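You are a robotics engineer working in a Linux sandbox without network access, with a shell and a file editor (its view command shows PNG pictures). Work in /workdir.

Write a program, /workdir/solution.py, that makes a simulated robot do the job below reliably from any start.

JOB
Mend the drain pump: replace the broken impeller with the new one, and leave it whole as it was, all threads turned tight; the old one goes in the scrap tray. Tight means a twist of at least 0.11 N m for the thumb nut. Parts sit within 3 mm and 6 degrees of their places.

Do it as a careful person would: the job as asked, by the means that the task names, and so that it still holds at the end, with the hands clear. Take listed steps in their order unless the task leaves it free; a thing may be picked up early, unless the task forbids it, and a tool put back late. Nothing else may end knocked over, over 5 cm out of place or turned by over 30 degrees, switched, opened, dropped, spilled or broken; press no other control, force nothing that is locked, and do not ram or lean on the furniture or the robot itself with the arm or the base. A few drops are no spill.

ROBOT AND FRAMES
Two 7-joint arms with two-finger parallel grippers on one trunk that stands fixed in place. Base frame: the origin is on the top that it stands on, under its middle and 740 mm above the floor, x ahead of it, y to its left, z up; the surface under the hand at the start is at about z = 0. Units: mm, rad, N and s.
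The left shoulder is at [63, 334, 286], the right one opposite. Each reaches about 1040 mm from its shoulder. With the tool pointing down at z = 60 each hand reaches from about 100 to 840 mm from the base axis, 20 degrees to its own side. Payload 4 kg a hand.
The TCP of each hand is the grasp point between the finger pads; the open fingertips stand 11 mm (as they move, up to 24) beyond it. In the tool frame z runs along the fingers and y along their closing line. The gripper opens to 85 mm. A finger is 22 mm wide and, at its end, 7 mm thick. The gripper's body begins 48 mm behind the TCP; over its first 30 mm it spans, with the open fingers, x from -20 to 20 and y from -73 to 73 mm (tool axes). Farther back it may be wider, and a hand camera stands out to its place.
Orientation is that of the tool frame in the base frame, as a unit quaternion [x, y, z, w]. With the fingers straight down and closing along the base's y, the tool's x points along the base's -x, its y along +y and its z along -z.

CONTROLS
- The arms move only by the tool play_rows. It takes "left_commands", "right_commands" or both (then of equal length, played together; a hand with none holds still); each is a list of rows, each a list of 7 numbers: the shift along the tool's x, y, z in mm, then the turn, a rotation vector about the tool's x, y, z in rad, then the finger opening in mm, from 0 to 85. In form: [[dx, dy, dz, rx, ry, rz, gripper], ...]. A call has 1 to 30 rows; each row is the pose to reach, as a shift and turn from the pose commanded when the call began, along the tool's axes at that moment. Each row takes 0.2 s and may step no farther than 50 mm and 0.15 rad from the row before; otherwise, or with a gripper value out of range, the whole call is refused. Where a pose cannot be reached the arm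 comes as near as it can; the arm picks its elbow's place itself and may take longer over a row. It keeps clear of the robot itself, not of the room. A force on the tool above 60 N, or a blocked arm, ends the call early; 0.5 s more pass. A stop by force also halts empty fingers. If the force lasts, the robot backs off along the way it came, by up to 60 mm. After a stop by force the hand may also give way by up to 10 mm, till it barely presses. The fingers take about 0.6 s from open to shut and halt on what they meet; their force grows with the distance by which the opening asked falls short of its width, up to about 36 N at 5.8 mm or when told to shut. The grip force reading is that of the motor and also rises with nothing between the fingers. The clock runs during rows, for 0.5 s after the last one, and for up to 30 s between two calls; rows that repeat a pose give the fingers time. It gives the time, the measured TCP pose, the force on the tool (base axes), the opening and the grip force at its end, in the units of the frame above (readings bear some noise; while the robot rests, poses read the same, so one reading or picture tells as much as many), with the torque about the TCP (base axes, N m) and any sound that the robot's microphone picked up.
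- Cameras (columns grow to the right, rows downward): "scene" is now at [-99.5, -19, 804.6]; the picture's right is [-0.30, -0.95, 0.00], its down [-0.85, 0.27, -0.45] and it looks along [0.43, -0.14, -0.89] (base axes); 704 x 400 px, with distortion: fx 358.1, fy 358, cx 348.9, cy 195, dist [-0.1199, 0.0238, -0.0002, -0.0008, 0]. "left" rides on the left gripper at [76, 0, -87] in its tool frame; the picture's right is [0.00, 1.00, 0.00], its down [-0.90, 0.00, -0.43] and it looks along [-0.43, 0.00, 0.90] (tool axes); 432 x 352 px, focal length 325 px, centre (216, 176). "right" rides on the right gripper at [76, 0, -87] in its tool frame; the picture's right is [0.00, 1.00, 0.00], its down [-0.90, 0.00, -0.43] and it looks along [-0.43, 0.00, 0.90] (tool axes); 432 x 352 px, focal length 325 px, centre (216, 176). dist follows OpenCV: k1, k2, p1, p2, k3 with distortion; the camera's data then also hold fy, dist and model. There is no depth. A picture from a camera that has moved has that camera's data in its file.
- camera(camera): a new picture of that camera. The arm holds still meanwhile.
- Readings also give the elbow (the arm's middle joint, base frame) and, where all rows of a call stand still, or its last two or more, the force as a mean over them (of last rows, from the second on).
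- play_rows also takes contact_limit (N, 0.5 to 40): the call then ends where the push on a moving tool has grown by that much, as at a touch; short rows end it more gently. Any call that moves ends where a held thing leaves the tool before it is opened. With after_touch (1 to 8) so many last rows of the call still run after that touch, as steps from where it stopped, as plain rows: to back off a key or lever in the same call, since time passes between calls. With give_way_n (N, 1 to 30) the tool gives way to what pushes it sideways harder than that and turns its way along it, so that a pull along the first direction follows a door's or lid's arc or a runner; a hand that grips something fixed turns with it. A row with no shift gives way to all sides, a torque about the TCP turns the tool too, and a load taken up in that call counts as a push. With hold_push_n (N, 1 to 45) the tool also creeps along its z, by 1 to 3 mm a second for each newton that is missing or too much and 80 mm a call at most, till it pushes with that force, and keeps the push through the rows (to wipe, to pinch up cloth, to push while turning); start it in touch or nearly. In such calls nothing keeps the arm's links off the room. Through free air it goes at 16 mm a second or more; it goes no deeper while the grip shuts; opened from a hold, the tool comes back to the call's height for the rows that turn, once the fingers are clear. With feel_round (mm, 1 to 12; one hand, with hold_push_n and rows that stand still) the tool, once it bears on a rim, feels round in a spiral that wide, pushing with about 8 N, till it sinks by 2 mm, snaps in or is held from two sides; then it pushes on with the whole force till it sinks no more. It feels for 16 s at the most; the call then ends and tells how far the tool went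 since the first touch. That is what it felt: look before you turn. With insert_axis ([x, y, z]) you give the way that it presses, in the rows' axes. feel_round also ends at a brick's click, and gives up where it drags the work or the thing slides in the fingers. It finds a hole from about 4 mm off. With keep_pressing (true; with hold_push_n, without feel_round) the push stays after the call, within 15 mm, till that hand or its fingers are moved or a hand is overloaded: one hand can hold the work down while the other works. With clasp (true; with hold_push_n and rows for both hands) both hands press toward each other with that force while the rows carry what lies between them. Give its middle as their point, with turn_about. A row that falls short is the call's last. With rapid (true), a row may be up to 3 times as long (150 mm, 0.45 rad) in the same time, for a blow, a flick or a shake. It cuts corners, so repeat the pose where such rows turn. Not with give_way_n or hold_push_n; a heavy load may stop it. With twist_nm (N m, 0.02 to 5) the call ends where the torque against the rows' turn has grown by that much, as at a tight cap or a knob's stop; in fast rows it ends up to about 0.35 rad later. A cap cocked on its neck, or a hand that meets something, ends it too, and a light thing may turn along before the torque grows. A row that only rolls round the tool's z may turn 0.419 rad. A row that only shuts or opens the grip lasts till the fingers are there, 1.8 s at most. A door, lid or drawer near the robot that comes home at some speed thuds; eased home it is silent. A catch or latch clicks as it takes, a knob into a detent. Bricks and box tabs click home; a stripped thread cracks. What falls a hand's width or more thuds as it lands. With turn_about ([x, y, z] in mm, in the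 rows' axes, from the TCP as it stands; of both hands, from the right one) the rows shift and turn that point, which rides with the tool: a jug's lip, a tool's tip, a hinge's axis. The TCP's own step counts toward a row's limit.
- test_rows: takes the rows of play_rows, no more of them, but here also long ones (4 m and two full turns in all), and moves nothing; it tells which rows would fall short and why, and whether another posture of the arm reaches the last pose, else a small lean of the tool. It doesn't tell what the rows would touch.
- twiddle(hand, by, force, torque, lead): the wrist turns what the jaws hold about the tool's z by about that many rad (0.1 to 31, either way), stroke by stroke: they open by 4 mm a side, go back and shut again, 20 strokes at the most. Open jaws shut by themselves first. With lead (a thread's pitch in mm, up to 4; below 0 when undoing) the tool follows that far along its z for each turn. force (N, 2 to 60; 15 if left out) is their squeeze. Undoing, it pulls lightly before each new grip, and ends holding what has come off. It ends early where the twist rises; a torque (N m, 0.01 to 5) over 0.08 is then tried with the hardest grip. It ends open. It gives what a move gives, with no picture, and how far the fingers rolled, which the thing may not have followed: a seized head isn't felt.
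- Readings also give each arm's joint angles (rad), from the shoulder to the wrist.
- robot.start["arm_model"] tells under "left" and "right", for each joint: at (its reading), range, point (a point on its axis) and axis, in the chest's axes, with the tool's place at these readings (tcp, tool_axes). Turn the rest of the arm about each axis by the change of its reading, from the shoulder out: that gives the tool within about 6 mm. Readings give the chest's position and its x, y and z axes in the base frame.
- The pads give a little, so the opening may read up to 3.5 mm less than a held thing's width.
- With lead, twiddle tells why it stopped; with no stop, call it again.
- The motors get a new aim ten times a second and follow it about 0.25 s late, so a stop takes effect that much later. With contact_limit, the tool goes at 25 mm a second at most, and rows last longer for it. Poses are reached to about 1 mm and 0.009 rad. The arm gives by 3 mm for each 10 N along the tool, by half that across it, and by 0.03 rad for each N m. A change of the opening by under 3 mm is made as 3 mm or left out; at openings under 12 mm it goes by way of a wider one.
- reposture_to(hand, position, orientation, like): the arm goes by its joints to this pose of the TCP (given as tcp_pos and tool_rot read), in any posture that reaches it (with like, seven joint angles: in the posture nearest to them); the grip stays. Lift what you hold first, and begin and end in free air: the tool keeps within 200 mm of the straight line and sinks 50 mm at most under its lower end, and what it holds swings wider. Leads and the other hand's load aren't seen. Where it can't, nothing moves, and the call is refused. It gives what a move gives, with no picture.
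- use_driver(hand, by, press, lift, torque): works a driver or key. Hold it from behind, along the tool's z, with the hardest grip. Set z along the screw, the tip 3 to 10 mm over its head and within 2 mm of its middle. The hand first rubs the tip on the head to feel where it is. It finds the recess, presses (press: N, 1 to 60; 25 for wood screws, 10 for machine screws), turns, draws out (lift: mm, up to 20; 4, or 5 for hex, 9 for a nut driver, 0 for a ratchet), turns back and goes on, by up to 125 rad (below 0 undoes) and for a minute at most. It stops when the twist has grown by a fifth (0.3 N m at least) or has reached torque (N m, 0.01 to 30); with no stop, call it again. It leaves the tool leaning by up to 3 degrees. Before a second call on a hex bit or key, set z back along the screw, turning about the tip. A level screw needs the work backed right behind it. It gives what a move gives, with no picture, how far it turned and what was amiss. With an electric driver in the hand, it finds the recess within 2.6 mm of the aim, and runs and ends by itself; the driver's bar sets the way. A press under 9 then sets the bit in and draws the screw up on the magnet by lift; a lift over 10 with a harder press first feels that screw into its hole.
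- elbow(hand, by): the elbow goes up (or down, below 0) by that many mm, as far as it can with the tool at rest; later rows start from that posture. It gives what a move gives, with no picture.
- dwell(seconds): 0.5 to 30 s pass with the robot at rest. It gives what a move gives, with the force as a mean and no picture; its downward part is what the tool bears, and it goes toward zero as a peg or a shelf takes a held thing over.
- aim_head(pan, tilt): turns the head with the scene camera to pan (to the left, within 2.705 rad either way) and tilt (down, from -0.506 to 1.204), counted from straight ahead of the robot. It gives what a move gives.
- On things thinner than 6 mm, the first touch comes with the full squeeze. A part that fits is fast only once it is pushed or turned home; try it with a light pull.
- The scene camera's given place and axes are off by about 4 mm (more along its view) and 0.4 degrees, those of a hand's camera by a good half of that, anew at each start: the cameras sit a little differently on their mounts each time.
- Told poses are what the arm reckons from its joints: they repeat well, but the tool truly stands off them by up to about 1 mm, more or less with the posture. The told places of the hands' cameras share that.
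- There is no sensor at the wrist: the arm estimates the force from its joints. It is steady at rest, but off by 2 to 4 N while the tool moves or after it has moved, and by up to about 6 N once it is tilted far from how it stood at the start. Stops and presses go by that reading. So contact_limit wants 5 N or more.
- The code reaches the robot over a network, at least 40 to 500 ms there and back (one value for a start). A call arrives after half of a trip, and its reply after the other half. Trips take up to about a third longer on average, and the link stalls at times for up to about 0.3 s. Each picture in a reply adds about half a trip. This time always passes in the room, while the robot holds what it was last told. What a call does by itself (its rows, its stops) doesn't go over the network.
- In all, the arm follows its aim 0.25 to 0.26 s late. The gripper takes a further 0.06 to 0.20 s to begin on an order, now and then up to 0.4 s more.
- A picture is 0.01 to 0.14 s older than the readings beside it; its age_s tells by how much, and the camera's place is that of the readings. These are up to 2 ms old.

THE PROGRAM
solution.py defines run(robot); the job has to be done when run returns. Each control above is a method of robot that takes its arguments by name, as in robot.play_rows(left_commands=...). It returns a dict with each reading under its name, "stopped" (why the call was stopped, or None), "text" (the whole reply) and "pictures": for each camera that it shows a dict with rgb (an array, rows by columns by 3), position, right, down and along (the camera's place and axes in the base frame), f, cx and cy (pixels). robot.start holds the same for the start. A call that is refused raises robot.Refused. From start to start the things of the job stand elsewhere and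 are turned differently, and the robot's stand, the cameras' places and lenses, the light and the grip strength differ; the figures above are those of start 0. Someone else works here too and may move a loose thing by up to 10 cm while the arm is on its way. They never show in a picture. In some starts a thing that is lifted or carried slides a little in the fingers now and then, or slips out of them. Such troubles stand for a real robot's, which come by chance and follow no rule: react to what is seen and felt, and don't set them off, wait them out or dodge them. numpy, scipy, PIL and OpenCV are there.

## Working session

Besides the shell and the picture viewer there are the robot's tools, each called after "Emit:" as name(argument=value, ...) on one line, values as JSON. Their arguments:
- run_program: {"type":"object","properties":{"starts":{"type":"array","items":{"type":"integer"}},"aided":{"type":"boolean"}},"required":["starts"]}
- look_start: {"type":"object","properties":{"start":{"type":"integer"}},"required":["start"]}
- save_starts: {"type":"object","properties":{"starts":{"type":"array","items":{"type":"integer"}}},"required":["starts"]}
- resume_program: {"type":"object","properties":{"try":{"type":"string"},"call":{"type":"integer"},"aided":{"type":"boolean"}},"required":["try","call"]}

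Start 0 reads:
time: 0.0
left_tcp_pos: [459.3, -22.2, 375.3]
left_tool_rot: [0.0, 1.0, 0.0, 0.0]
left_force: [0.0, -0.1, 0.0]
left_moment: [0.02, -0.01, 0.0]
left_gripper_width: 85.3
left_gripper_force: 0.1
left_joint angles: [0.628, 0.564, -0.204, 0.883, 0.11, 1.705, 2.354]
left_elbow: [244.1, 203.0, 641.9]
right_tcp_pos: [447.0, -543.1, 349.0]
right_tool_rot: [-0.001, 1.0, 0.0, 0.0]
right_force: [0.0, 0.0, 0.0]
right_moment: [0.0, 0.01, 0.0]
right_gripper_width: 85.3
right_gripper_force: 0.1
right_joint angles: [-0.002, 0.353, 0.752, 1.37, -0.239, 1.51, -2.403]
right_elbow: [210.0, -336.9, 678.9]
chest position: [-0.0, -0.0, 285.7]
chest axes: [[1.0, 0.0004, 0.0], [-0.0004, 1.0, 0.0], [0.0, 0.0, 1.0]]
head pan, tilt: [-0.305, 1.103]
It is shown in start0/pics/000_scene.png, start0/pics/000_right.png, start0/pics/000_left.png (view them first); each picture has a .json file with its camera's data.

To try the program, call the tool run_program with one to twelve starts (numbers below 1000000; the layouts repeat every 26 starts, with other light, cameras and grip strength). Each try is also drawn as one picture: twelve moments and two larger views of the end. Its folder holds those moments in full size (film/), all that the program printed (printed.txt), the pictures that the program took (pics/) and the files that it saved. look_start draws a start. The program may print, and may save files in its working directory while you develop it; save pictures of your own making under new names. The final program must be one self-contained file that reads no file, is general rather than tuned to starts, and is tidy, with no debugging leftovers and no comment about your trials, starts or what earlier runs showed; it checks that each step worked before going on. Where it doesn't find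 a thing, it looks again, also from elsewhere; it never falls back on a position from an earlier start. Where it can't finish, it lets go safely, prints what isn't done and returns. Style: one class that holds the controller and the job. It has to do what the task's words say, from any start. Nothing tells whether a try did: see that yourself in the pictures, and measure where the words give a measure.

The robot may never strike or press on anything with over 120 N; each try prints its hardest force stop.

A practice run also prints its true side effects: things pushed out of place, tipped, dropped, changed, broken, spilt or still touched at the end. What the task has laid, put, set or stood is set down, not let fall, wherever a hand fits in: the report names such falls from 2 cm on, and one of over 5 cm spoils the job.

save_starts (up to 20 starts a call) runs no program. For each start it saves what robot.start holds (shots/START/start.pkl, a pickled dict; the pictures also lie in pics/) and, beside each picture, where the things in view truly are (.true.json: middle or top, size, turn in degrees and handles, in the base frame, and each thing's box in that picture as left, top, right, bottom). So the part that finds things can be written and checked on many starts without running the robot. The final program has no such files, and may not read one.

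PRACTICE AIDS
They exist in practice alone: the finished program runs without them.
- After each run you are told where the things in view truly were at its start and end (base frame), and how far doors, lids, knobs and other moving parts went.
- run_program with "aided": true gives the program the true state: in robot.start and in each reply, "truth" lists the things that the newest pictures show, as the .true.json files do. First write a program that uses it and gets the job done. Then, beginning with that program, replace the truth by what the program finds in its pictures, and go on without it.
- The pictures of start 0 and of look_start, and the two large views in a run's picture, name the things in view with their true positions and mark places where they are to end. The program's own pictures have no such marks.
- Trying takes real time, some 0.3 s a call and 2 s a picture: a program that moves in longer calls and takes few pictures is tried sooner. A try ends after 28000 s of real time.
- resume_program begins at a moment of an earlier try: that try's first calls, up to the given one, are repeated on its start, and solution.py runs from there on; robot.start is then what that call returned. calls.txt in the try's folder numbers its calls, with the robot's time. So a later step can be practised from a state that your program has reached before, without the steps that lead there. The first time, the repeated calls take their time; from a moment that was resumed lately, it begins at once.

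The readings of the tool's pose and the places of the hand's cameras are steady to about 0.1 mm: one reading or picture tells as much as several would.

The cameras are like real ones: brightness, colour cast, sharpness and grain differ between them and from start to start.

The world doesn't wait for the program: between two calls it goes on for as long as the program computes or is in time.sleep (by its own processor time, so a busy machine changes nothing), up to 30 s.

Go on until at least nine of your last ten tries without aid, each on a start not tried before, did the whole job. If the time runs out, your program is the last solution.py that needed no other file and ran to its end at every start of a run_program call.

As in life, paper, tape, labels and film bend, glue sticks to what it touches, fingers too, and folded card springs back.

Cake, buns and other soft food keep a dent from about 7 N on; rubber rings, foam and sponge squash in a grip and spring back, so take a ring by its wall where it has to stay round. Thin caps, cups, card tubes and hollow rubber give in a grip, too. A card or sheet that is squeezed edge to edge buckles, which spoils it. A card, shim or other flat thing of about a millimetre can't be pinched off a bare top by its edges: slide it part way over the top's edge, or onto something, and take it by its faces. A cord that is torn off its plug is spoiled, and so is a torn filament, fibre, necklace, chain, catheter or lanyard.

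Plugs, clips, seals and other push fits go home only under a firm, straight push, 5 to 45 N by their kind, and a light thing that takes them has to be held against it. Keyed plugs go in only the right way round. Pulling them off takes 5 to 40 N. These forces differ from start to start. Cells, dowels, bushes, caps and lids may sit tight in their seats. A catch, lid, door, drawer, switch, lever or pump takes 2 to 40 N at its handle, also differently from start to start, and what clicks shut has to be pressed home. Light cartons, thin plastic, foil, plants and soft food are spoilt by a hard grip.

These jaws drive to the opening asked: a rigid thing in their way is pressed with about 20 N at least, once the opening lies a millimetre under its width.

```bash
cd /workdir; ls -laR . | head -50; cat start0/pics/*.json; nproc; python3 -c "import cv2, scipy, numpy; print(cv2.__version__, scipy.__version__, numpy.__version__)"
```

```text
.:
total 16
drwxr-xr-x  4 agent agent 4096 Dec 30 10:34 .
drwxr-xr-x 22 root  root  4096 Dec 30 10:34 ..
drwxr-xr-x  2 agent agent 4096 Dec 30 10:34 pics
drwxr-xr-x  3 agent agent 4096 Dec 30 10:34 start0

./pics:
total 8
drwxr-xr-x 2 agent agent 4096 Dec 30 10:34 .
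drwxr-xr-x 4 agent agent 4096 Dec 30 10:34 ..

./start0:
total 12
drwxr-xr-x 3 agent agent 4096 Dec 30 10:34 .
drwxr-xr-x 4 agent agent 4096 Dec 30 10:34 ..
drwxr-xr-x 2 agent agent 4096 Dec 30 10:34 pics

./start0/pics:
total 772
drwxr-xr-x 2 agent agent   4096 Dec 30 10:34 .
drwxr-xr-x 3 agent agent   4096 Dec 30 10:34 ..
-rw-r--r-- 1 agent agent    193 Jan  1  1970 000_left.json
-rw-r--r-- 1 agent agent 195740 Jan  1  1970 000_left.png
-rw-r--r-- 1 agent agent    193 Jan  1  1970 000_right.json
-rw-r--r-- 1 agent agent 220423 Jan  1  1970 000_right.png
-rw-r--r-- 1 agent agent    274 Jan  1  1970 000_scene.json
-rw-r--r-- 1 agent agent 351125 Jan  1  1970 000_scene.png
{"position": [383.6, -21.9, 462.5], "right": [0.0001, 1.0, -0.0006], "down": [0.9034, 0.0001, 0.4287], "along": [0.4287, -0.0006, -0.9034], "f": 324.7, "cx": 216.0, "cy": 176.0, "age_s": 0.041}{"position": [370.7, -543.0, 436.4], "right": [-0.0009, 1.0, -0.0012], "down": [0.903, 0.0013, 0.4296], "along": [0.4296, -0.0007, -0.903], "f": 324.7, "cx": 216.0, "cy": 176.0, "age_s": 0.043}{"position": [-99.5, -19.0, 804.6], "right": [-0.2997, -0.954, 0.0], "down": [-0.8517, 0.2675, -0.4505], "along": [0.4298, -0.135, -0.8928], "f": 358.1, "cx": 348.9, "cy": 195.0, "fy": 358.0, "dist": [-0.1199, 0.0238, -0.0002, -0.0008, 0], "model": "radial", "age_s": 0.028}2
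4.12.0 1.16.1 2.3.5
```

View /workdir/start0/pics/000_scene.png

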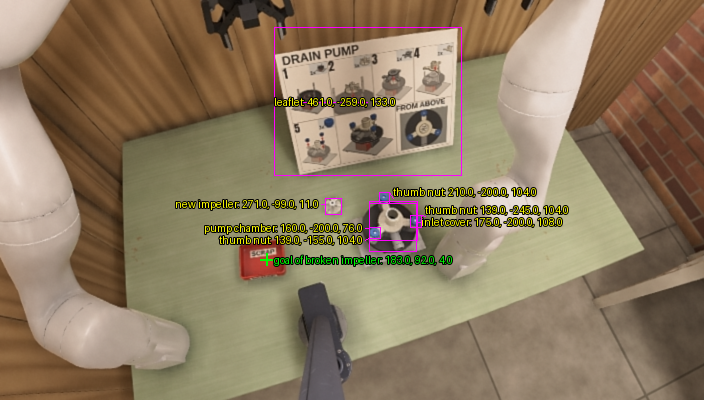

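View /workdir/start0/pics/000_right.png

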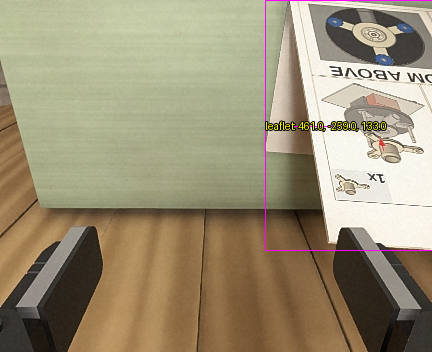

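View /workdir/start0/pics/000_left.png

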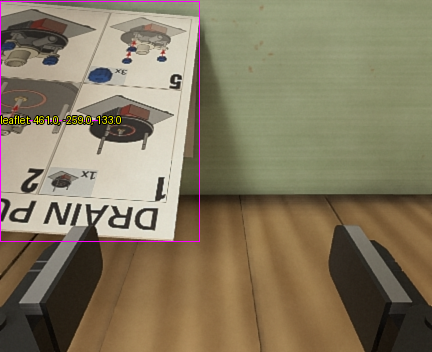

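Emit:
save_starts(starts=[0,1,2,3,4,5,6,7,8,9,10,11,12,13,14,15,16,17,18,19])

```text
shots/0: start.pkl, pics/000_scene.true.json, pics/000_right.true.json, pics/000_left.true.json
shots/1: start.pkl, pics/000_scene.true.json, pics/000_right.true.json, pics/000_left.true.json
shots/2: start.pkl, pics/000_scene.true.json, pics/000_right.true.json, pics/000_left.true.json
shots/3: start.pkl, pics/000_scene.true.json, pics/000_right.true.json, pics/000_left.true.json
shots/4: start.pkl, pics/000_scene.true.json, pics/000_right.true.json, pics/000_left.true.json
shots/5: start.pkl, pics/000_scene.true.json, pics/000_right.true.json, pics/000_left.true.json
shots/6: start.pkl, pics/000_scene.true.json, pics/000_right.true.json, pics/000_left.true.json
shots/7: start.pkl, pics/000_scene.true.json, pics/000_right.true.json, pics/000_left.true.json
shots/8: start.pkl, pics/000_scene.true.json, pics/000_right.true.json, pics/000_left.true.json
shots/9: start.pkl, pics/000_scene.true.json, pics/000_right.true.json, pics/000_left.true.json
shots/10: start.pkl, pics/000_scene.true.json, pics/000_right.true.json, pics/000_left.true.json
shots/11: start.pkl, pics/000_scene.true.json, pics/000_right.true.json, pics/000_left.true.json
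shots/12: start.pkl, pics/000_scene.true.json, pics/000_right.true.json, pics/000_left.true.json
shots/13: start.pkl, pics/000_scene.true.json, pics/000_right.true.json, pics/000_left.true.json
shots/14: start.pkl, pics/000_scene.true.json, pics/000_right.true.json, pics/000_left.true.json
shots/15: start.pkl, pics/000_scene.true.json, pics/000_right.true.json, pics/000_left.true.json
shots/16: start.pkl, pics/000_scene.true.json, pics/000_right.true.json, pics/000_left.true.json
shots/17: start.pkl, pics/000_scene.true.json, pics/000_right.true.json, pics/000_left.true.json
shots/18: start.pkl, pics/000_scene.true.json, pics/000_right.true.json, pics/000_left.true.json
shots/19: start.pkl, pics/000_scene.true.json, pics/000_right.true.json, pics/000_left.true.json
```

Emit:
save_starts(starts=[20,21,22,23,24,25])

```text
shots/20: start.pkl, pics/000_scene.true.json, pics/000_right.true.json, pics/000_left.true.json
shots/21: start.pkl, pics/000_scene.true.json, pics/000_right.true.json, pics/000_left.true.json
shots/22: start.pkl, pics/000_scene.true.json, pics/000_right.true.json, pics/000_left.true.json
shots/23: start.pkl, pics/000_scene.true.json, pics/000_right.true.json, pics/000_left.true.json
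shots/24: start.pkl, pics/000_scene.true.json, pics/000_right.true.json, pics/000_left.true.json
shots/25: start.pkl, pics/000_scene.true.json, pics/000_right.true.json, pics/000_left.true.json
```

```bash
cd /workdir; cat shots/0/pics/000_scene.true.json; echo; python3 -c "
import pickle, numpy as np
d=pickle.load(open('shots/0/start.pkl','rb'))
for k,v in d.items():
    if k=='pictures':
        for c,p in v.items():
            print(c,{a:(b.shape if hasattr(b,'shape') else b) for a,b in p.items()})
    else: print(k,repr(v))
"
```

```text
{"time_s": 0.0, "things": [{"name": "new impeller", "centre": [271.0, -99.0, 11.0], "size": [41.0, 41.0, 21.0], "yaw": -113.0, "tilt": 0, "foot_top_z": [0.0, 21.0], "box": [325, 198, 341, 214]}, {"name": "pump chamber", "centre": [160.0, -200.0, 76.0], "size": [110.0, 120.0, 28.0], "yaw": -90.0, "tilt": 0, "foot_top_z": [62.0, 90.0], "box": [369, 203, 416, 251]}, {"name": "inlet cover", "centre": [175.0, -200.0, 108.0], "size": [110.0, 90.0, 36.0], "yaw": -90.0, "tilt": 0, "foot_top_z": [90.0, 126.0], "box": [369, 201, 417, 240]}, {"name": "thumb nut", "centre": [210.0, -200.0, 104.0], "size": [21.0, 21.0, 16.0], "yaw": -90.0, "tilt": 0, "foot_top_z": [96.0, 112.0], "box": [379, 192, 389, 203]}, {"name": "thumb nut", "centre": [139.0, -155.0, 104.0], "size": [21.0, 21.0, 16.0], "yaw": -90.0, "tilt": 0, "foot_top_z": [96.0, 112.0], "box": [369, 227, 380, 238]}, {"name": "thumb nut", "centre": [139.0, -245.0, 104.0], "size": [21.0, 21.0, 16.0], "yaw": -90.0, "tilt": 0, "foot_top_z": [96.0, 112.0], "box": [410, 215, 421, 227]}, {"name": "scrap tray", "top": [183.0, 92.0, 4.0], "size": [94.0, 74.0], "yaw": -98.0}, {"name": "leaflet", "centre": [461.0, -259.0, 133.0], "size": [420.0, 193.0, 265.0], "yaw": -94.0, "tilt": 0, "foot_top_z":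 [0.0, 265.0], "box": [274, 27, 461, 175]}]}
stopped None
text 'time: 0.0\nleft_tcp_pos: [459.3, -22.2, 375.3]\nleft_tool_rot: [0.0, 1.0, 0.0, 0.0]\nleft_force: [0.0, -0.1, 0.0]\nleft_moment: [0.02, -0.01, 0.0]\nleft_gripper_width: 85.3\nleft_gripper_force: 0.1\nleft_joint angles: [0.628, 0.564, -0.204, 0.883, 0.11, 1.705, 2.354]\nleft_elbow: [244.1, 203.0, 641.9]\nright_tcp_pos: [447.0, -543.1, 349.0]\nright_tool_rot: [-0.001, 1.0, 0.0, 0.0]\nright_force: [0.0, 0.0, 0.0]\nright_moment: [0.0, 0.01, 0.0]\nright_gripper_width: 85.3\nright_gripper_force: 0.1\nright_joint angles: [-0.002, 0.353, 0.752, 1.37, -0.239, 1.51, -2.403]\nright_elbow: [210.0, -336.9, 678.9]\nchest position: [-0.0, -0.0, 285.7]\nchest axes: [[1.0, 0.0004, 0.0], [-0.0004, 1.0, 0.0], [0.0, 0.0, 1.0]]\nhead pan, tilt: [-0.305, 1.103]'
time 0.0
left_tcp_pos [459.3, -22.2, 375.3]
left_tool_rot [0.0, 1.0, 0.0, 0.0]
left_force [0.0, -0.1, 0.0]
left_moment [0.02, -0.01, 0.0]
left_gripper_width 85.3
left_gripper_force 0.1
left_joint angles [0.628, 0.564, -0.204, 0.883, 0.11, 1.705, 2.354]
left_elbow [244.1, 203.0, 641.9]
right_tcp_pos [447.0, -543.1, 349.0]
right_tool_rot [-0.001, 1.0, 0.0, 0.0]
right_force [0.0, 0.0, 0.0]
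right_moment [0.0, 0.01, 0.0]
right_gripper_width 85.3
right_gripper_force 0.1
right_joint angles [-0.002, 0.353, 0.752, 1.37, -0.239, 1.51, -2.403]
right_elbow [210.0, -336.9, 678.9]
chest position [-0.0, -0.0, 285.7]
chest axes [[1.0, 0.0004, 0.0], [-0.0004, 1.0, 0.0], [0.0, 0.0, 1.0]]
head pan, tilt [-0.305, 1.103]
scene {'position': (3,), 'right': (3,), 'down': (3,), 'along': (3,), 'f': 358.1, 'cx': 348.9, 'cy': 195.0, 'fy': 358.0, 'dist': (5,), 'model': 'radial', 'age_s': 0.028, 'rgb': (400, 704, 3)}
right {'position': (3,), 'right': (3,), 'down': (3,), 'along': (3,), 'f': 324.7, 'cx': 216.0, 'cy': 176.0, 'age_s': 0.043, 'rgb': (352, 432, 3)}
left {'position': (3,), 'right': (3,), 'down': (3,), 'along': (3,), 'f': 324.7, 'cx': 216.0, 'cy': 176.0, 'age_s': 0.041, 'rgb': (352, 432, 3)}
arm_model {'left': {'at': [0.62849, 0.56357, -0.2049, 0.88244, 0.10978, 1.70466, 2.35358], 'range': [[-3.05433, 3.05433], [-2.19911, 2.19911], [-3.05433, 3.05433], [0.03491, 2.53073], [-3.05433, 3.05433], [-2.04204, 2.04204], [-3.05433, 3.05433]], 'point': [[60.0, 330.0, -128.3], [63.2, 334.3, 0.0], [157.8, 273.4, 177.9], [244.2, 203.0, 356.4], [385.4, 52.2, 384.9], [459.3, -22.4, 398.9], [459.1, -22.5, 231.5]], 'axis': [[0.0, 0.0, -1.0], [0.5879, 0.809, 0.0], [0.4321, -0.314, 0.8454], [0.7147, 0.6909, -0.1087], [0.6992, -0.7024, 0.1331], [0.7087, 0.7055, -0.0001], [-0.0004, 0.0002, -1.0]], 'slides': [False, False, False, False, False, False, False], 'tcp': [459.1, -22.4, 89.4], 'tool_axes': [[-1.0, -0.0003, 0.0004], [-0.0003, 1.0, 0.0002], [-0.0004, 0.0002, -1.0]]}, 'right': {'at': [-0.0014, 0.35308, 0.75171, 1.37008, -0.23911, 1.50954, -2.40419], 'range': [[-3.05433, 3.05433], [-2.19911, 2.19911], [-3.05433, 3.05433], [0.03491, 2.53073], [-3.05433, 3.05433], [-2.04204, 2.04204], [-3.05433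, 3.05433]], 'point': [[60.0, -330.0, -128.3], [60.0, -335.4, 0.0], [132.7, -341.8, 197.4], [209.6, -337.3, 393.3], [367.9, -472.3, 379.2], [446.4, -543.2, 372.8], [446.6, -543.1, 205.3]], 'axis': [[0.0, 0.0, 1.0], [0.0014, 1.0, 0.0], [-0.3459, 0.0005, -0.9383], [0.6417, 0.7296, -0.2362], [-0.7397, 0.6702, 0.0605], [0.6714, 0.7411, 0.0002], [-0.0007, 0.0004, 1.0]], 'slides': [False, False, False, False, False, False, False], 'tcp': [446.7, -543.2, 63.3], 'tool_axes': [[-1.0, -0.0013, -0.0007], [-0.0013, 1.0, -0.0004], [0.0007, -0.0004, -1.0]]}}
```

```bash
cd /workdir; python3 -c "
import json,pickle
for s in range(26):
    t=json.load(open(f'shots/{s}/pics/000_scene.true.json'))
    d=pickle.load(open(f'shots/{s}/start.pkl','rb'))
    print(s, d['left_tcp_pos'], d['right_tcp_pos'], d.get('head pan, tilt'), d['chest position'])
    for o in (t if isinstance(t,list) else t['things']):
        print('    ',{k:v for k,v in o.items() if k!='box'})
" | head -120
```

```text
0 [459.3, -22.2, 375.3] [447.0, -543.1, 349.0] [-0.305, 1.103] [-0.0, -0.0, 285.7]
     {'name': 'new impeller', 'centre': [271.0, -99.0, 11.0], 'size': [41.0, 41.0, 21.0], 'yaw': -113.0, 'tilt': 0, 'foot_top_z': [0.0, 21.0]}
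     {'name': 'pump chamber', 'centre': [160.0, -200.0, 76.0], 'size': [110.0, 120.0, 28.0], 'yaw': -90.0, 'tilt': 0, 'foot_top_z': [62.0, 90.0]}
     {'name': 'inlet cover', 'centre': [175.0, -200.0, 108.0], 'size': [110.0, 90.0, 36.0], 'yaw': -90.0, 'tilt': 0, 'foot_top_z': [90.0, 126.0]}
     {'name': 'thumb nut', 'centre': [210.0, -200.0, 104.0], 'size': [21.0, 21.0, 16.0], 'yaw': -90.0, 'tilt': 0, 'foot_top_z': [96.0, 112.0]}
     {'name': 'thumb nut', 'centre': [139.0, -155.0, 104.0], 'size': [21.0, 21.0, 16.0], 'yaw': -90.0, 'tilt': 0, 'foot_top_z': [96.0, 112.0]}
     {'name': 'thumb nut', 'centre': [139.0, -245.0, 104.0], 'size': [21.0, 21.0, 16.0], 'yaw': -90.0, 'tilt': 0, 'foot_top_z': [96.0, 112.0]}
     {'name': 'scrap tray', 'top': [183.0, 92.0, 4.0], 'size': [94.0, 74.0], 'yaw': -98.0}
     {'name': 'leaflet', 'centre': [461.0, -259.0, 133.0], 'size': [420.0, 193.0, 265.0], 'yaw': -94.0, 'tilt': 0, 'foot_top_z': [0.0, 265.0]}
1 [453.6, 615.9, 276.1] [373.3, 44.1, 319.6] [1.056, 1.201] [-0.2, 0.0, 285.6]
     {'name': 'new impeller', 'centre': [52.0, 138.0, 11.0], 'size': [41.0, 41.0, 21.0], 'yaw': 135.0, 'tilt': 0, 'foot_top_z': [0.0, 21.0]}
     {'name': 'pump chamber', 'centre': [184.0, 241.0, 76.0], 'size': [110.0, 120.0, 28.0], 'yaw': -135.0, 'tilt': 0, 'foot_top_z': [62.0, 90.0]}
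     {'name': 'inlet cover', 'centre': [194.0, 230.0, 108.0], 'size': [110.0, 90.0, 36.0], 'yaw': -135.0, 'tilt': 0, 'foot_top_z': [90.0, 126.0]}
     {'name': 'thumb nut', 'centre': [219.0, 205.0, 104.0], 'size': [21.0, 21.0, 16.0], 'yaw': -135.0, 'tilt': 0, 'foot_top_z': [96.0, 112.0]}
     {'name': 'thumb nut', 'centre': [201.0, 287.0, 104.0], 'size': [21.0, 21.0, 16.0], 'yaw': -135.0, 'tilt': 0, 'foot_top_z': [96.0, 112.0]}
     {'name': 'thumb nut', 'centre': [137.0, 223.0, 104.0], 'size': [21.0, 21.0, 16.0], 'yaw': -135.0, 'tilt': 0, 'foot_top_z': [96.0, 112.0]}
     {'name': 'scrap tray', 'top': [303.0, 440.0, 4.0], 'size': [94.0, 74.0], 'yaw': -161.0}
     {'name': 'leaflet', 'centre': [376.0, 100.0, 133.0], 'size': [420.0, 193.0, 265.0], 'yaw': -144.0, 'tilt': 0, 'foot_top_z': [0.0, 265.0]}
     {'name': 'scrap tray', 'centre': [303.0, 440.0, 13.0], 'size': [100.0, 80.0, 26.0], 'yaw': -161.0, 'tilt': 0, 'foot_top_z': [0.0, 26.0]}
     {'name': 'pump motor', 'centre': [184.0, 240.0, 55.0], 'size': [150.0, 122.0, 109.0], 'yaw': -135.0, 'tilt': 0, 'foot_top_z': [0.0, 109.0]}
2 [459.6, -6.7, 375.0] [391.2, -490.6, 344.3] [-0.773, 1.201] [0.1, 0.1, 285.8]
     {'name': 'new impeller', 'centre': [336.0, -411.0, 11.0], 'size': [41.0, 41.0, 21.0], 'yaw': -131.0, 'tilt': 0, 'foot_top_z': [0.0, 21.0]}
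     {'name': 'pump chamber', 'centre': [184.0, -241.0, 76.0], 'size': [110.0, 120.0, 28.0], 'yaw': -45.0, 'tilt': 0, 'foot_top_z': [62.0, 90.0]}
     {'name': 'inlet cover', 'centre': [194.0, -230.0, 108.0], 'size': [110.0, 90.0, 36.0], 'yaw': -45.0, 'tilt': 0, 'foot_top_z': [90.0, 126.0]}
     {'name': 'thumb nut', 'centre': [219.0, -205.0, 104.0], 'size': [21.0, 21.0, 16.0], 'yaw': -45.0, 'tilt': 0, 'foot_top_z': [96.0, 112.0]}
     {'name': 'thumb nut', 'centre': [137.0, -223.0, 104.0], 'size': [21.0, 21.0, 16.0], 'yaw': -45.0, 'tilt': 0, 'foot_top_z': [96.0, 112.0]}
     {'name': 'thumb nut', 'centre': [201.0, -287.0, 104.0], 'size': [21.0, 21.0, 16.0], 'yaw': -45.0, 'tilt': 0, 'foot_top_z': [96.0, 112.0]}
     {'name': 'scrap tray', 'top': [68.0, -115.0, 4.0], 'size': [94.0, 74.0], 'yaw': -79.0}
     {'name': 'leaflet', 'centre': [398.0, -12.0, 133.0], 'size': [420.0, 193.0, 265.0], 'yaw': -44.0, 'tilt': 0, 'foot_top_z': [0.0, 265.0]}
     {'name': 'pump motor', 'centre': [184.0, -240.0, 55.0], 'size': [150.0, 122.0, 109.0], 'yaw': -45.0, 'tilt': 0, 'foot_top_z': [0.0, 109.0]}
3 [543.2, -13.0, 285.6] [385.4, -498.8, 309.0] [0.14, 1.201] [0.1, 0.0, 285.9]
     {'name': 'new impeller', 'centre': [6.0, -242.0, 11.0], 'size': [41.0, 41.0, 21.0], 'yaw': 15.0, 'tilt': 0, 'foot_top_z': [0.0, 21.0]}
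     {'name': 'pump chamber', 'centre': [160.0, -100.0, 76.0], 'size': [110.0, 120.0, 28.0], 'yaw': -90.0, 'tilt': 0, 'foot_top_z': [62.0, 90.0]}
     {'name': 'inlet cover', 'centre': [174.0, -100.0, 108.0], 'size': [110.0, 90.0, 36.0], 'yaw': -90.0, 'tilt': 0, 'foot_top_z': [90.0, 126.0]}
     {'name': 'thumb nut', 'centre': [210.0, -100.0, 104.0], 'size': [21.0, 21.0, 16.0], 'yaw': -90.0, 'tilt': 0, 'foot_top_z': [96.0, 112.0]}
     {'name': 'thumb nut', 'centre': [139.0, -55.0, 104.0], 'size': [21.0, 21.0, 16.0], 'yaw': -90.0, 'tilt': 0, 'foot_top_z': [96.0, 112.0]}
     {'name': 'thumb nut', 'centre': [139.0, -145.0, 104.0], 'size': [21.0, 21.0, 16.0], 'yaw': -90.0, 'tilt': 0, 'foot_top_z': [96.0, 112.0]}
     {'name': 'scrap tray', 'top': [5.0, 134.0, 4.0], 'size': [94.0, 74.0], 'yaw': -67.0}
     {'name': 'leaflet', 'centre': [415.0, -221.0, 133.0], 'size': [420.0, 193.0, 265.0], 'yaw': -102.0, 'tilt': 0, 'foot_top_z': [0.0, 265.0]}
4 [426.1, 460.2, 356.0] [376.4, 4.6, 350.6] [0.763, 1.201] [0.0, -0.1, 285.8]
     {'name': 'new impeller', 'centre': [81.0, 70.0, 11.0], 'size': [41.0, 41.0, 21.0], 'yaw': -22.0, 'tilt': 0, 'foot_top_z': [0.0, 21.0]}
     {'name': 'pump chamber', 'centre': [184.0, 241.0, 76.0], 'size': [110.0, 120.0, 28.0], 'yaw': -135.0, 'tilt': 0, 'foot_top_z': [62.0, 90.0]}
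     {'name': 'inlet cover', 'centre': [194.0, 230.0, 108.0], 'size': [110.0, 90.0, 36.0], 'yaw': -135.0, 'tilt': 0, 'foot_top_z': [90.0, 126.0]}
     {'name': 'thumb nut', 'centre': [219.0, 205.0, 104.0], 'size': [21.0, 21.0, 16.0], 'yaw': -135.0, 'tilt': 0, 'foot_top_z': [96.0, 112.0]}
     {'name': 'thumb nut', 'centre': [201.0, 287.0, 104.0], 'size': [21.0, 21.0, 16.0], 'yaw': -135.0, 'tilt': 0, 'foot_top_z': [96.0, 112.0]}
     {'name': 'thumb nut', 'centre': [137.0, 223.0, 104.0], 'size': [21.0, 21.0, 16.0], 'yaw': -135.0, 'tilt': 0, 'foot_top_z': [96.0, 112.0]}
     {'name': 'scrap tray', 'top': [342.0, 353.0, 4.0], 'size': [94.0, 74.0], 'yaw': -139.0}
     {'name': 'leaflet', 'centre': [327.0, 82.0, 133.0], 'size': [420.0, 193.0, 265.0], 'yaw': -137.0, 'tilt': 0, 'foot_top_z': [0.0, 265.0]}
     {'name': 'scrap tray', 'centre': [342.0, 353.0, 13.0], 'size': [100.0, 80.0, 26.0], 'yaw': -139.0, 'tilt': 0, 'foot_top_z': [0.0, 26.0]}
     {'name': 'pump motor', 'centre': [184.0, 240.0, 55.0], 'size': [150.0, 122.0, 109.0], 'yaw': -135.0, 'tilt': 0, 'foot_top_z': [0.0, 109.0]}
5 [541.4, -46.2, 299.7] [462.9, -576.5, 265.7] [-0.319, 1.201] [-0.0, 0.1, 285.8]
     {'name': 'new impeller', 'centre': [343.0, -366.0, 11.0], 'size': [41.0, 41.0, 21.0], 'yaw': -105.0, 'tilt': 0, 'foot_top_z': [0.0, 21.0]}
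     {'name': 'pump chamber', 'centre': [184.0, -241.0, 76.0], 'size': [110.0, 120.0, 28.0], 'yaw': -45.0, 'tilt': 0, 'foot_top_z': [62.0, 90.0]}
     {'name': 'inlet cover', 'centre': [194.0, -230.0, 108.0], 'size': [110.0, 90.0, 36.0], 'yaw': -45.0, 'tilt': 0, 'foot_top_z': [90.0, 126.0]}
     {'name': 'thumb nut', 'centre': [219.0, -205.0, 104.0], 'size': [21.0, 21.0, 16.0], 'yaw': -45.0, 'tilt': 0, 'foot_top_z': [96.0, 112.0]}
     {'name': 'thumb nut', 'centre': [137.0, -223.0, 104.0], 'size': [21.0, 21.0, 16.0], 'yaw': -45.0, 'tilt': 0, 'foot_top_z': [96.0, 112.0]}
     {'name': 'thumb nut', 'centre': [201.0, -287.0, 104.0], 'size': [21.0, 21.0, 16.0], 'yaw': -45.0, 'tilt': 0, 'foot_top_z': [96.0, 112.0]}
     {'name': 'scrap tray', 'top': [6.0, -154.0, 4.0], 'size': [94.0, 74.0], 'yaw': -11.0}
     {'name': 'leaflet', 'centre': [380.0, -75.0, 133.0], 'size': [420.0, 193.0, 265.0], 'yaw': -31.0, 'tilt': 0, 'foot_top_z': [0.0, 265.0]}
6 [539.9, -58.8, 292.1] [477.8, -542.6, 278.2] [-0.742, 1.157] [-0.1, -0.0, 285.7]
     {'name': 'new impeller', 'centre': [237.0, -364.0, 11.0], 'size': [41.0, 41.0, 21.0], 'yaw': 176.0, 'tilt': 0, 'foot_top_z': [0.0, 21.0]}
     {'name': 'pump chamber', 'centre': [184.0, -241.0, 76.0], 'size': [110.0, 120.0, 28.0], 'yaw': -45.0, 'tilt': 0, 'foot_top_z': [62.0, 90.0]}
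     {'name': 'inlet cover', 'centre': [194.0, -230.0, 108.0], 'size': [110.0, 90.0, 36.0], 'yaw': -45.0, 'tilt': 0, 'foot_top_z': [90.0, 126.0]}
     {'name': 'thumb nut', 'centre': [219.0, -205.0, 104.0], 'size': [21.0, 21.0, 16.0], 'yaw': -45.0, 'tilt': 0, 'foot_top_z': [96.0, 112.0]}
     {'name': 'thumb nut', 'centre': [137.0, -223.0, 104.0], 'size': [21.0, 21.0, 16.0], 'yaw': -45.0, 'tilt': 0, 'foot_top_z': [96.0, 112.0]}
     {'name': 'thumb nut', 'centre': [201.0, -287.0, 104.0], 'size': [21.0, 21.0, 16.0], 'yaw': -45.0, 'tilt': 0, 'foot_top_z': [96.0, 112.0]}
     {'name': 'scrap tray', 'top': [58.0, -126.0, 4.0], 'size': [94.0, 74.0], 'yaw': 138.0}
     {'name': 'leaflet', 'centre': [433.0, -79.0, 133.0], 'size': [420.0, 193.0, 265.0], 'yaw': -47.0, 'tilt': 0, 'foot_top_z': [0.0, 265.0]}
7 [423.5, 462.7, 326.4] [375.5, 12.8, 271.5] [0.607, 1.201] [-0.0, 0.1, 285.8]
     {'name': 'new impeller', 'centre': [22.0, 151.0, 11.0], 'size': [41.0, 41.0, 21.0], 'yaw': -27.0, 'tilt': 0, 'foot_top_z': [0.0, 21.0]}
     {'name': 'pump chamber', 'centre': [160.0, 0.0, 76.0], 'size': [110.0, 120.0, 28.0], 'yaw': -90.0, 'tilt': 0, 'foot_top_z': [62.0, 90.0]}
     {'name': 'inlet cover', 'centre': [174.0, 0.0, 108.0], 'size': [110.0, 90.0, 36.0], 'yaw': -90.0, 'tilt': 0, 'foot_top_z': [90.0, 126.0]}
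     {'name': 'thumb nut', 'centre': [210.0, 0.0, 104.0], 'size': [21.0, 21.0, 16.0], 'yaw': -90.0, 'tilt': 0, 'foot_top_z': [96.0, 112.0]}
     {'name': 'thumb nut', 'centre': [139.0, 45.0, 104.0], 'size': [21.0, 21.0, 16.0], 'yaw': -90.0, 'tilt': 0, 'foot_top_z': [96.0, 112.0]}
     {'name': 'thumb nut', 'centre': [139.0, -45.0, 104.0], 'size': [21.0, 21.0, 16.0], 'yaw': -90.0, 'tilt': 0, 'foot_top_z': [96.0, 112.0]}
     {'name': 'scrap tray', 'top': [124.0, 174.0, 4.0], 'size': [94.0, 74.0], 'yaw': -84.0}
     {'name': 'leaflet', 'centre': [502.0, 67.0, 133.0], 'size': [420.0, 193.0, 265.0], 'yaw': -90.0, 'tilt': 0, 'foot_top_z': [0.0, 265.0]}
     {'name': 'pump motor', 'centre': [160.0, 0.0, 55.0], 'size': [150.0, 122.0, 109.0], 'yaw': -90.0, 'tilt': 0, 'foot_top_z': [0.0, 109.0]}
     {'name': 'scrap tray', 'centre': [124.0, 174.0, 13.0], 'size': [100.0, 80.0, 26.0], 'yaw': -84.0, 'tilt': 0, 'foot_top_z': [0.0, 26.0]}
8 [419.1, 465.7, 368.9] [375.9, 12.5, 289.5] [0.485, 1.154] [-0.0, 0.0, 285.6]
     {'name': 'new impeller', 'centre': [144.0, 55.0, 11.0], 'size': [41.0, 41.0, 21.0], 'yaw': 129.0, 'tilt': 0, 'foot_top_z': [0.0, 21.0]}
     {'name': 'pump chamber', 'centre': [160.0, 200.0, 76.0], 'size': [110.0, 120.0, 28.0], 'yaw': -90.0, 'tilt': 0, 'foot_top_z': [62.0, 90.0]}
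     {'name': 'inlet cover', 'centre': [174.0, 200.0, 108.0], 'size': [110.0, 90.0, 36.0], 'yaw': -90.0, 'tilt': 0, 'foot_top_z': [90.0, 126.0]}
     {'name': 'thumb nut', 'centre': [210.0, 200.0, 104.0], 'size': [21.0, 21.0, 16.0], 'yaw': -90.0, 'tilt': 0, 'foot_top_z': [96.0, 112.0]}
     {'name': 'thumb nut', 'centre': [139.0, 245.0, 104.0], 'size': [21.0, 21.0, 16.0], 'yaw': -90.0, 'tilt': 0, 'foot_top_z': [96.0, 112.0]}
     {'name': 'thumb nut', 'centre': [139.0, 155.0, 104.0], 'size': [21.0, 21.0, 16.0], 'yaw': -90.0, 'tilt': 0, 'foot_top_z': [96.0, 112.0]}
     {'name': 'leaflet', 'centre': [464.0, 173.0, 133.0], 'size': [420.0, 193.0, 265.0], 'yaw': -73.0, 'tilt': 0, 'foot_top_z': [0.0, 265.0]}
     {'name': 'pump motor', 'centre': [160.0, 200.0, 55.0], 'size': [150.0, 122.0, 109.0], 'yaw': -90.0, 'tilt': 0, 'foot_top_z': [0.0, 109.0]}
     {'name': 'scrap tray', 'centre': [206.0, 479.0, 13.0], 'size': [100.0, 80.0, 26.0], 'yaw': -112.0, 'tilt': 0, 'foot_top_z': [0.0, 26.0]}
9 [454.2, -71.7, 375.2] [409.0, -475.4, 339.6] [-0.283, 1.084] [0.0, -0.1, 285.7]
     {'name': 'new impeller', 'centre': [163.0, -325.0, 11.0], 'size': [41.0, 41.0, 21.0], 'yaw': 68.0, 'tilt': 0, 'foot_top_z': [0.0, 21.0]}
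     {'name': 'pump chamber', 'centre': [160.0, -200.0, 76.0], 'size': [110.0, 120.0, 28.0], 'yaw': -90.0, 'tilt': 0, 'foot_top_z': [62.0, 90.0]}
     {'name': 'inlet cover', 'centre': [175.0, -200.0, 108.0], 'size': [110.0, 90.0, 36.0], 'yaw': -90.0, 'tilt': 0, 'foot_top_z': [90.0, 126.0]}
     {'name': 'thumb nut', 'centre': [210.0, -200.0, 104.0], 'size': [21.0, 21.0, 16.0], 'yaw': -90.0, 'tilt': 0, 'foot_top_z': [96.0, 112.0]}
     {'name': 'thumb nut', 'centre': [139.0, -155.0, 104.0], 'size': [21.0, 21.0, 16.0], 'yaw': -90.0, 'tilt': 0, 'foot_top_z': [96.0, 112.0]}
     {'name': 'thumb nut', 'centre': [139.0, -245.0, 104.0], 'size': [21.0, 21.0, 16.0], 'yaw': -90.0, 'tilt': 0, 'foot_top_z': [96.0, 112.0]}
     {'name': 'scrap tray', 'top': [181.0, 13.0, 4.0], 'size': [94.0, 74.0], 'yaw': -63.0}
     {'name': 'leaflet', 'centre': [363.0, -311.0, 133.0], 'size': [420.0, 193.0, 265.0], 'yaw': -89.0, 'tilt': 0, 'foot_top_z': [0.0, 265.0]}
10 [491.0, 570.4, 266.0] [375.9, 10.8, 339.0] [0.571, 1.199] [0.1, 0.2, 286.0]
     {'name': 'new impeller', 'centre': [-4.0, 156.0, 11.0], 'size': [41.0, 41.0, 21.0], 'yaw': -130.0, 'tilt': 0, 'foot_top_z': [0.0, 21.0]}
     {'name': 'pump chamber', 'centre': [184.0, 241.0, 76.0], 'size': [110.0, 120.0, 28.0], 'yaw': -135.0, 'tilt': 0, 'foot_top_z': [62.0, 90.0]}
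     {'name': 'inlet cover', 'centre': [194.0, 230.0, 108.0], 'size': [110.0, 90.0, 36.0], 'yaw': -135.0, 'tilt': 0, 'foot_top_z': [90.0, 126.0]}
     {'name': 'thumb nut', 'centre': [219.0, 205.0, 104.0], 'size': [21.0, 21.0, 16.0], 'yaw': -135.0, 'tilt': 0, 'foot_top_z': [96.0, 112.0]}
     {'name': 'thumb nut', 'centre': [201.0, 287.0, 104.0], 'size': [21.0, 21.0, 16.0], 'yaw': -135.0, 'tilt': 0, 'foot_top_z': [96.0, 112.0]}
     {'name': 'thumb nut', 'centre': [137.0, 223.0, 104.0], 'size': [21.0, 21.0, 16.0], 'yaw': -135.0, 'tilt': 0, 'foot_top_z': [96.0, 112.0]}
     {'name': 'leaflet', 'centre': [439.0, 32.0, 133.0], 'size': [420.0, 193.0, 265.0], 'yaw': -143.0, 'tilt': 0, 'foot_top_z': [0.0, 265.0]}
     {'name': 'scrap tray', 'centre': [199.0, 509.0, 13.0], 'size': [100.0, 80.0, 26.0], 'yaw': -136.0, 'tilt': 0, 'foot_top_z': [0.0, 26.0]}
     {'name': 'pump motor', 'centre': [184.0, 240.0, 55.0], 'size': [150.0, 122.0, 109.0], 'yaw': -135.0, 'tilt': 0, 'foot_top_z': [0.0, 109.0]}
11 [392.7, 505.1, 361.3] [373.0, 45.0, 334.5] [0.506, 1.084] [0.1, -0.1, 286.0]
     {'name': 'new impeller', 'centre': [-1.0, 209.0, 11.0], 'size': [41.0, 41.0, 21.0], 'yaw': 62.0, 'tilt': 0, 'foot_top_z': [0.0, 21.0]}
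     {'name': 'pump chamber', 'centre': [113.0, 170.0, 76.0], 'size': [110.0, 120.0, 28.0], 'yaw': -135.0, 'tilt': 0, 'foot_top_z': [62.0, 90.0]}
     {'name': 'inlet cover', 'centre': [123.0, 159.0, 108.0], 'size': [110.0, 90.0, 36.0], 'yaw': -135.0, 'tilt': 0, 'foot_top_z': [90.0, 126.0]}
     {'name': 'thumb nut', 'centre': [149.0, 134.0, 104.0], 'size': [21.0, 21.0, 16.0], 'yaw': -135.0, 'tilt': 0, 'foot_top_z': [96.0, 112.0]}
     {'name': 'thumb nut', 'centre': [130.0, 217.0, 104.0], 'size': [21.0, 21.0, 16.0], 'yaw': -135.0, 'tilt': 0, 'foot_top_z': [96.0, 112.0]}
     {'name': 'thumb nut', 'centre': [66.0, 153.0, 104.0], 'size': [21.0, 21.0, 16.0], 'yaw': -135.0, 'tilt': 0, 'foot_top_z': [96.0, 112.0]}
     {'name': 'scrap tray', 'top': [298.0, 389.0, 4.0], 'size': [94.0, 74.0], 'yaw': -107.0}
     {'name': 'leaflet', 'centre': [369.0, 75.0, 133.0], 'size': [420.0, 193.0, 265.0], 'yaw': -147.0, 'tilt': 0, 'foot_top_z': [0.0, 265.0]}
     {'name': 'scrap tray', 'centre': [298.0, 389.0, 13.0], 'size': [100.0, 80.0, 26.0], 'yaw': -107.0, 'tilt': 0, 'foot_top_z': [0.0, 26.0]}
     {'name': 'pump motor', 'centre': [113.0, 170.0, 55.0], 'size': [150.0, 122.0, 109.0], 'yaw': -135.0, 'tilt': 0, 'foot_top_z': [0.0, 109.0]}
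12 [456.0, -60.6, 375.1] [454.8, -584.2, 331.0] [-0.826, 1.201] [-0.2, 0.1, 285.9]Traceback (most recent call last):
  File "<string>", line 8, in <module>
    print('    ',{k:v for k,v in o.items() if k!='box'})
    ~~~~~^^^^^^^^^^^^^^^^^^^^^^^^^^^^^^^^^^^^^^^^^^^^^^^
BrokenPipeError: [Errno 32] Broken pipe
```

```bash
cd /workdir; mkdir -p dev; python3 -c "
import json,pickle,numpy as np,cv2
ims=[]
for s in range(26):
    t=json.load(open(f'shots/{s}/pics/000_scene.true.json'))['things']
    d=pickle.load(open(f'shots/{s}/start.pkl','rb'))
    g={o['name']:o for o in t}
    def f(n):
        if n not in g: return None
        o=g[n]; return [int(x) for x in o.get('centre',o.get('top'))[:2]]+[int(o['yaw'])]
    print(s,'pump',f('pump chamber'),'imp',f('new impeller'),'tray',f('scrap tray'),'leaf',f('leaflet'), 'L',np.round(d['left_tcp_pos']).astype(int), 'R',np.round(d['right_tcp_pos']).astype(int), set(g)-{'pump chamber','new impeller','scrap tray','leaflet','thumb nut','inlet cover','pump motor'})
    im=d['pictures']['scene']['rgb'][...,::-1].copy()
    cv2.putText(im,str(s),(5,25),0,0.9,(0,255,255),2)
    ims.append(im)
for k in range(3):
    sub=ims[k*9:(k+1)*9]
    while len(sub)<9: sub.append(np.zeros_like(ims[0]))
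    cv2.imwrite(f'dev/m{k}.png',np.vstack([np.hstack(sub[i*3:i*3+3]) for i in range(3)]))
"
```

```text
0 pump [160, -200, -90] imp [271, -99, -113] tray [183, 92, -98] leaf [461, -259, -94] L [459 -22 375] R [ 447 -543  349] set()
1 pump [184, 241, -135] imp [52, 138, 135] tray [303, 440, -161] leaf [376, 100, -144] L [454 616 276] R [373  44 320] set()
2 pump [184, -241, -45] imp [336, -411, -131] tray [68, -115, -79] leaf [398, -12, -44] L [460  -7 375] R [ 391 -491  344] set()
3 pump [160, -100, -90] imp [6, -242, 15] tray [5, 134, -67] leaf [415, -221, -102] L [543 -13 286] R [ 385 -499  309] set()
4 pump [184, 241, -135] imp [81, 70, -22] tray [342, 353, -139] leaf [327, 82, -137] L [426 460 356] R [376   5 351] set()
5 pump [184, -241, -45] imp [343, -366, -105] tray [6, -154, -11] leaf [380, -75, -31] L [541 -46 300] R [ 463 -576  266] set()
6 pump [184, -241, -45] imp [237, -364, 176] tray [58, -126, 138] leaf [433, -79, -47] L [540 -59 292] R [ 478 -543  278] set()
7 pump [160, 0, -90] imp [22, 151, -27] tray [124, 174, -84] leaf [502, 67, -90] L [424 463 326] R [376  13 272] set()
8 pump [160, 200, -90] imp [144, 55, 129] tray [206, 479, -112] leaf [464, 173, -73] L [419 466 369] R [376  12 290] set()
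9 pump [160, -200, -90] imp [163, -325, 68] tray [181, 13, -63] leaf [363, -311, -89] L [454 -72 375] R [ 409 -475  340] set()
10 pump [184, 241, -135] imp [-4, 156, -130] tray [199, 509, -136] leaf [439, 32, -143] L [491 570 266] R [376  11 339] set()
11 pump [113, 170, -135] imp [-1, 209, 62] tray [298, 389, -107] leaf [369, 75, -147] L [393 505 361] R [373  45 334] set()
12 pump [160, -200, -90] imp [-1, -495, -75] tray [133, 17, -126] leaf [352, -227, -85] L [456 -61 375] R [ 455 -584  331] set()
13 pump [90, -150, 90] imp [104, 168, -165] tray [239, -333, 122] leaf None L [460  -2 375] R [ 422 -518  304] set()
14 pump [184, 241, -135] imp [90, 85, 114] tray [270, 520, -166] leaf [443, 89, -143] L [416 441 273] R [373  52 246] set()
15 pump [160, -100, -90] imp [195, -296, -162] tray [20, 153, -126] leaf [350, -215, -86] L [453 -80 319] R [ 403 -480  352] set()
16 pump [160, -100, -90] imp [42, -148, -130] tray [105, 185, -69] leaf [381, -217, -80] L [460  24 376] R [ 400 -482  322] set()
17 pump [184, 241, -135] imp [92, 148, -80] tray [175, 451, -116] leaf [428, 171, -146] L [434 545 311] R [372  55 336] set()
18 pump [184, 241, -135] imp [33, 238, 147] tray [240, 509, -100] leaf [456, 148, -123] L [379 500 360] R [373  44 344] set()
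19 pump [184, -241, -45] imp [337, -527, -123] tray [59, -122, -65] leaf [300, 56, -33] L [459  -3 375] R [ 437 -613  272] set()
20 pump [90, 150, 90] imp [243, 328, 114] tray [172, -115, 120] leaf None L [461 557 327] R [371  64 267] {'broken impeller'}
21 pump [184, 241, -135] imp [210, 92, -178] tray [341, 450, -151] leaf [430, 72, -137] L [411 630 274] R [376   6 324] set()
22 pump [184, 241, -135] imp [48, 145, -180] tray [313, 385, -135] leaf [459, 123, -136] L [350 520 369] R [376   3 353] set()
23 pump [184, -241, -45] imp [333, -306, 97] tray [37, -143, -9] leaf [275, 37, -33] L [454 -70 376] R [ 383 -489  353] set()
24 pump [184, 241, -135] imp [97, 150, 132] tray [348, 440, -134] leaf [412, 79, -130] L [438 612 281] R [373  45 360] set()
25 pump [184, 241, -135] imp [-1, 109, 132] tray [273, 374, -113] leaf [322, 70, -144] L [390 492 331] R [376   0 304] set()
```

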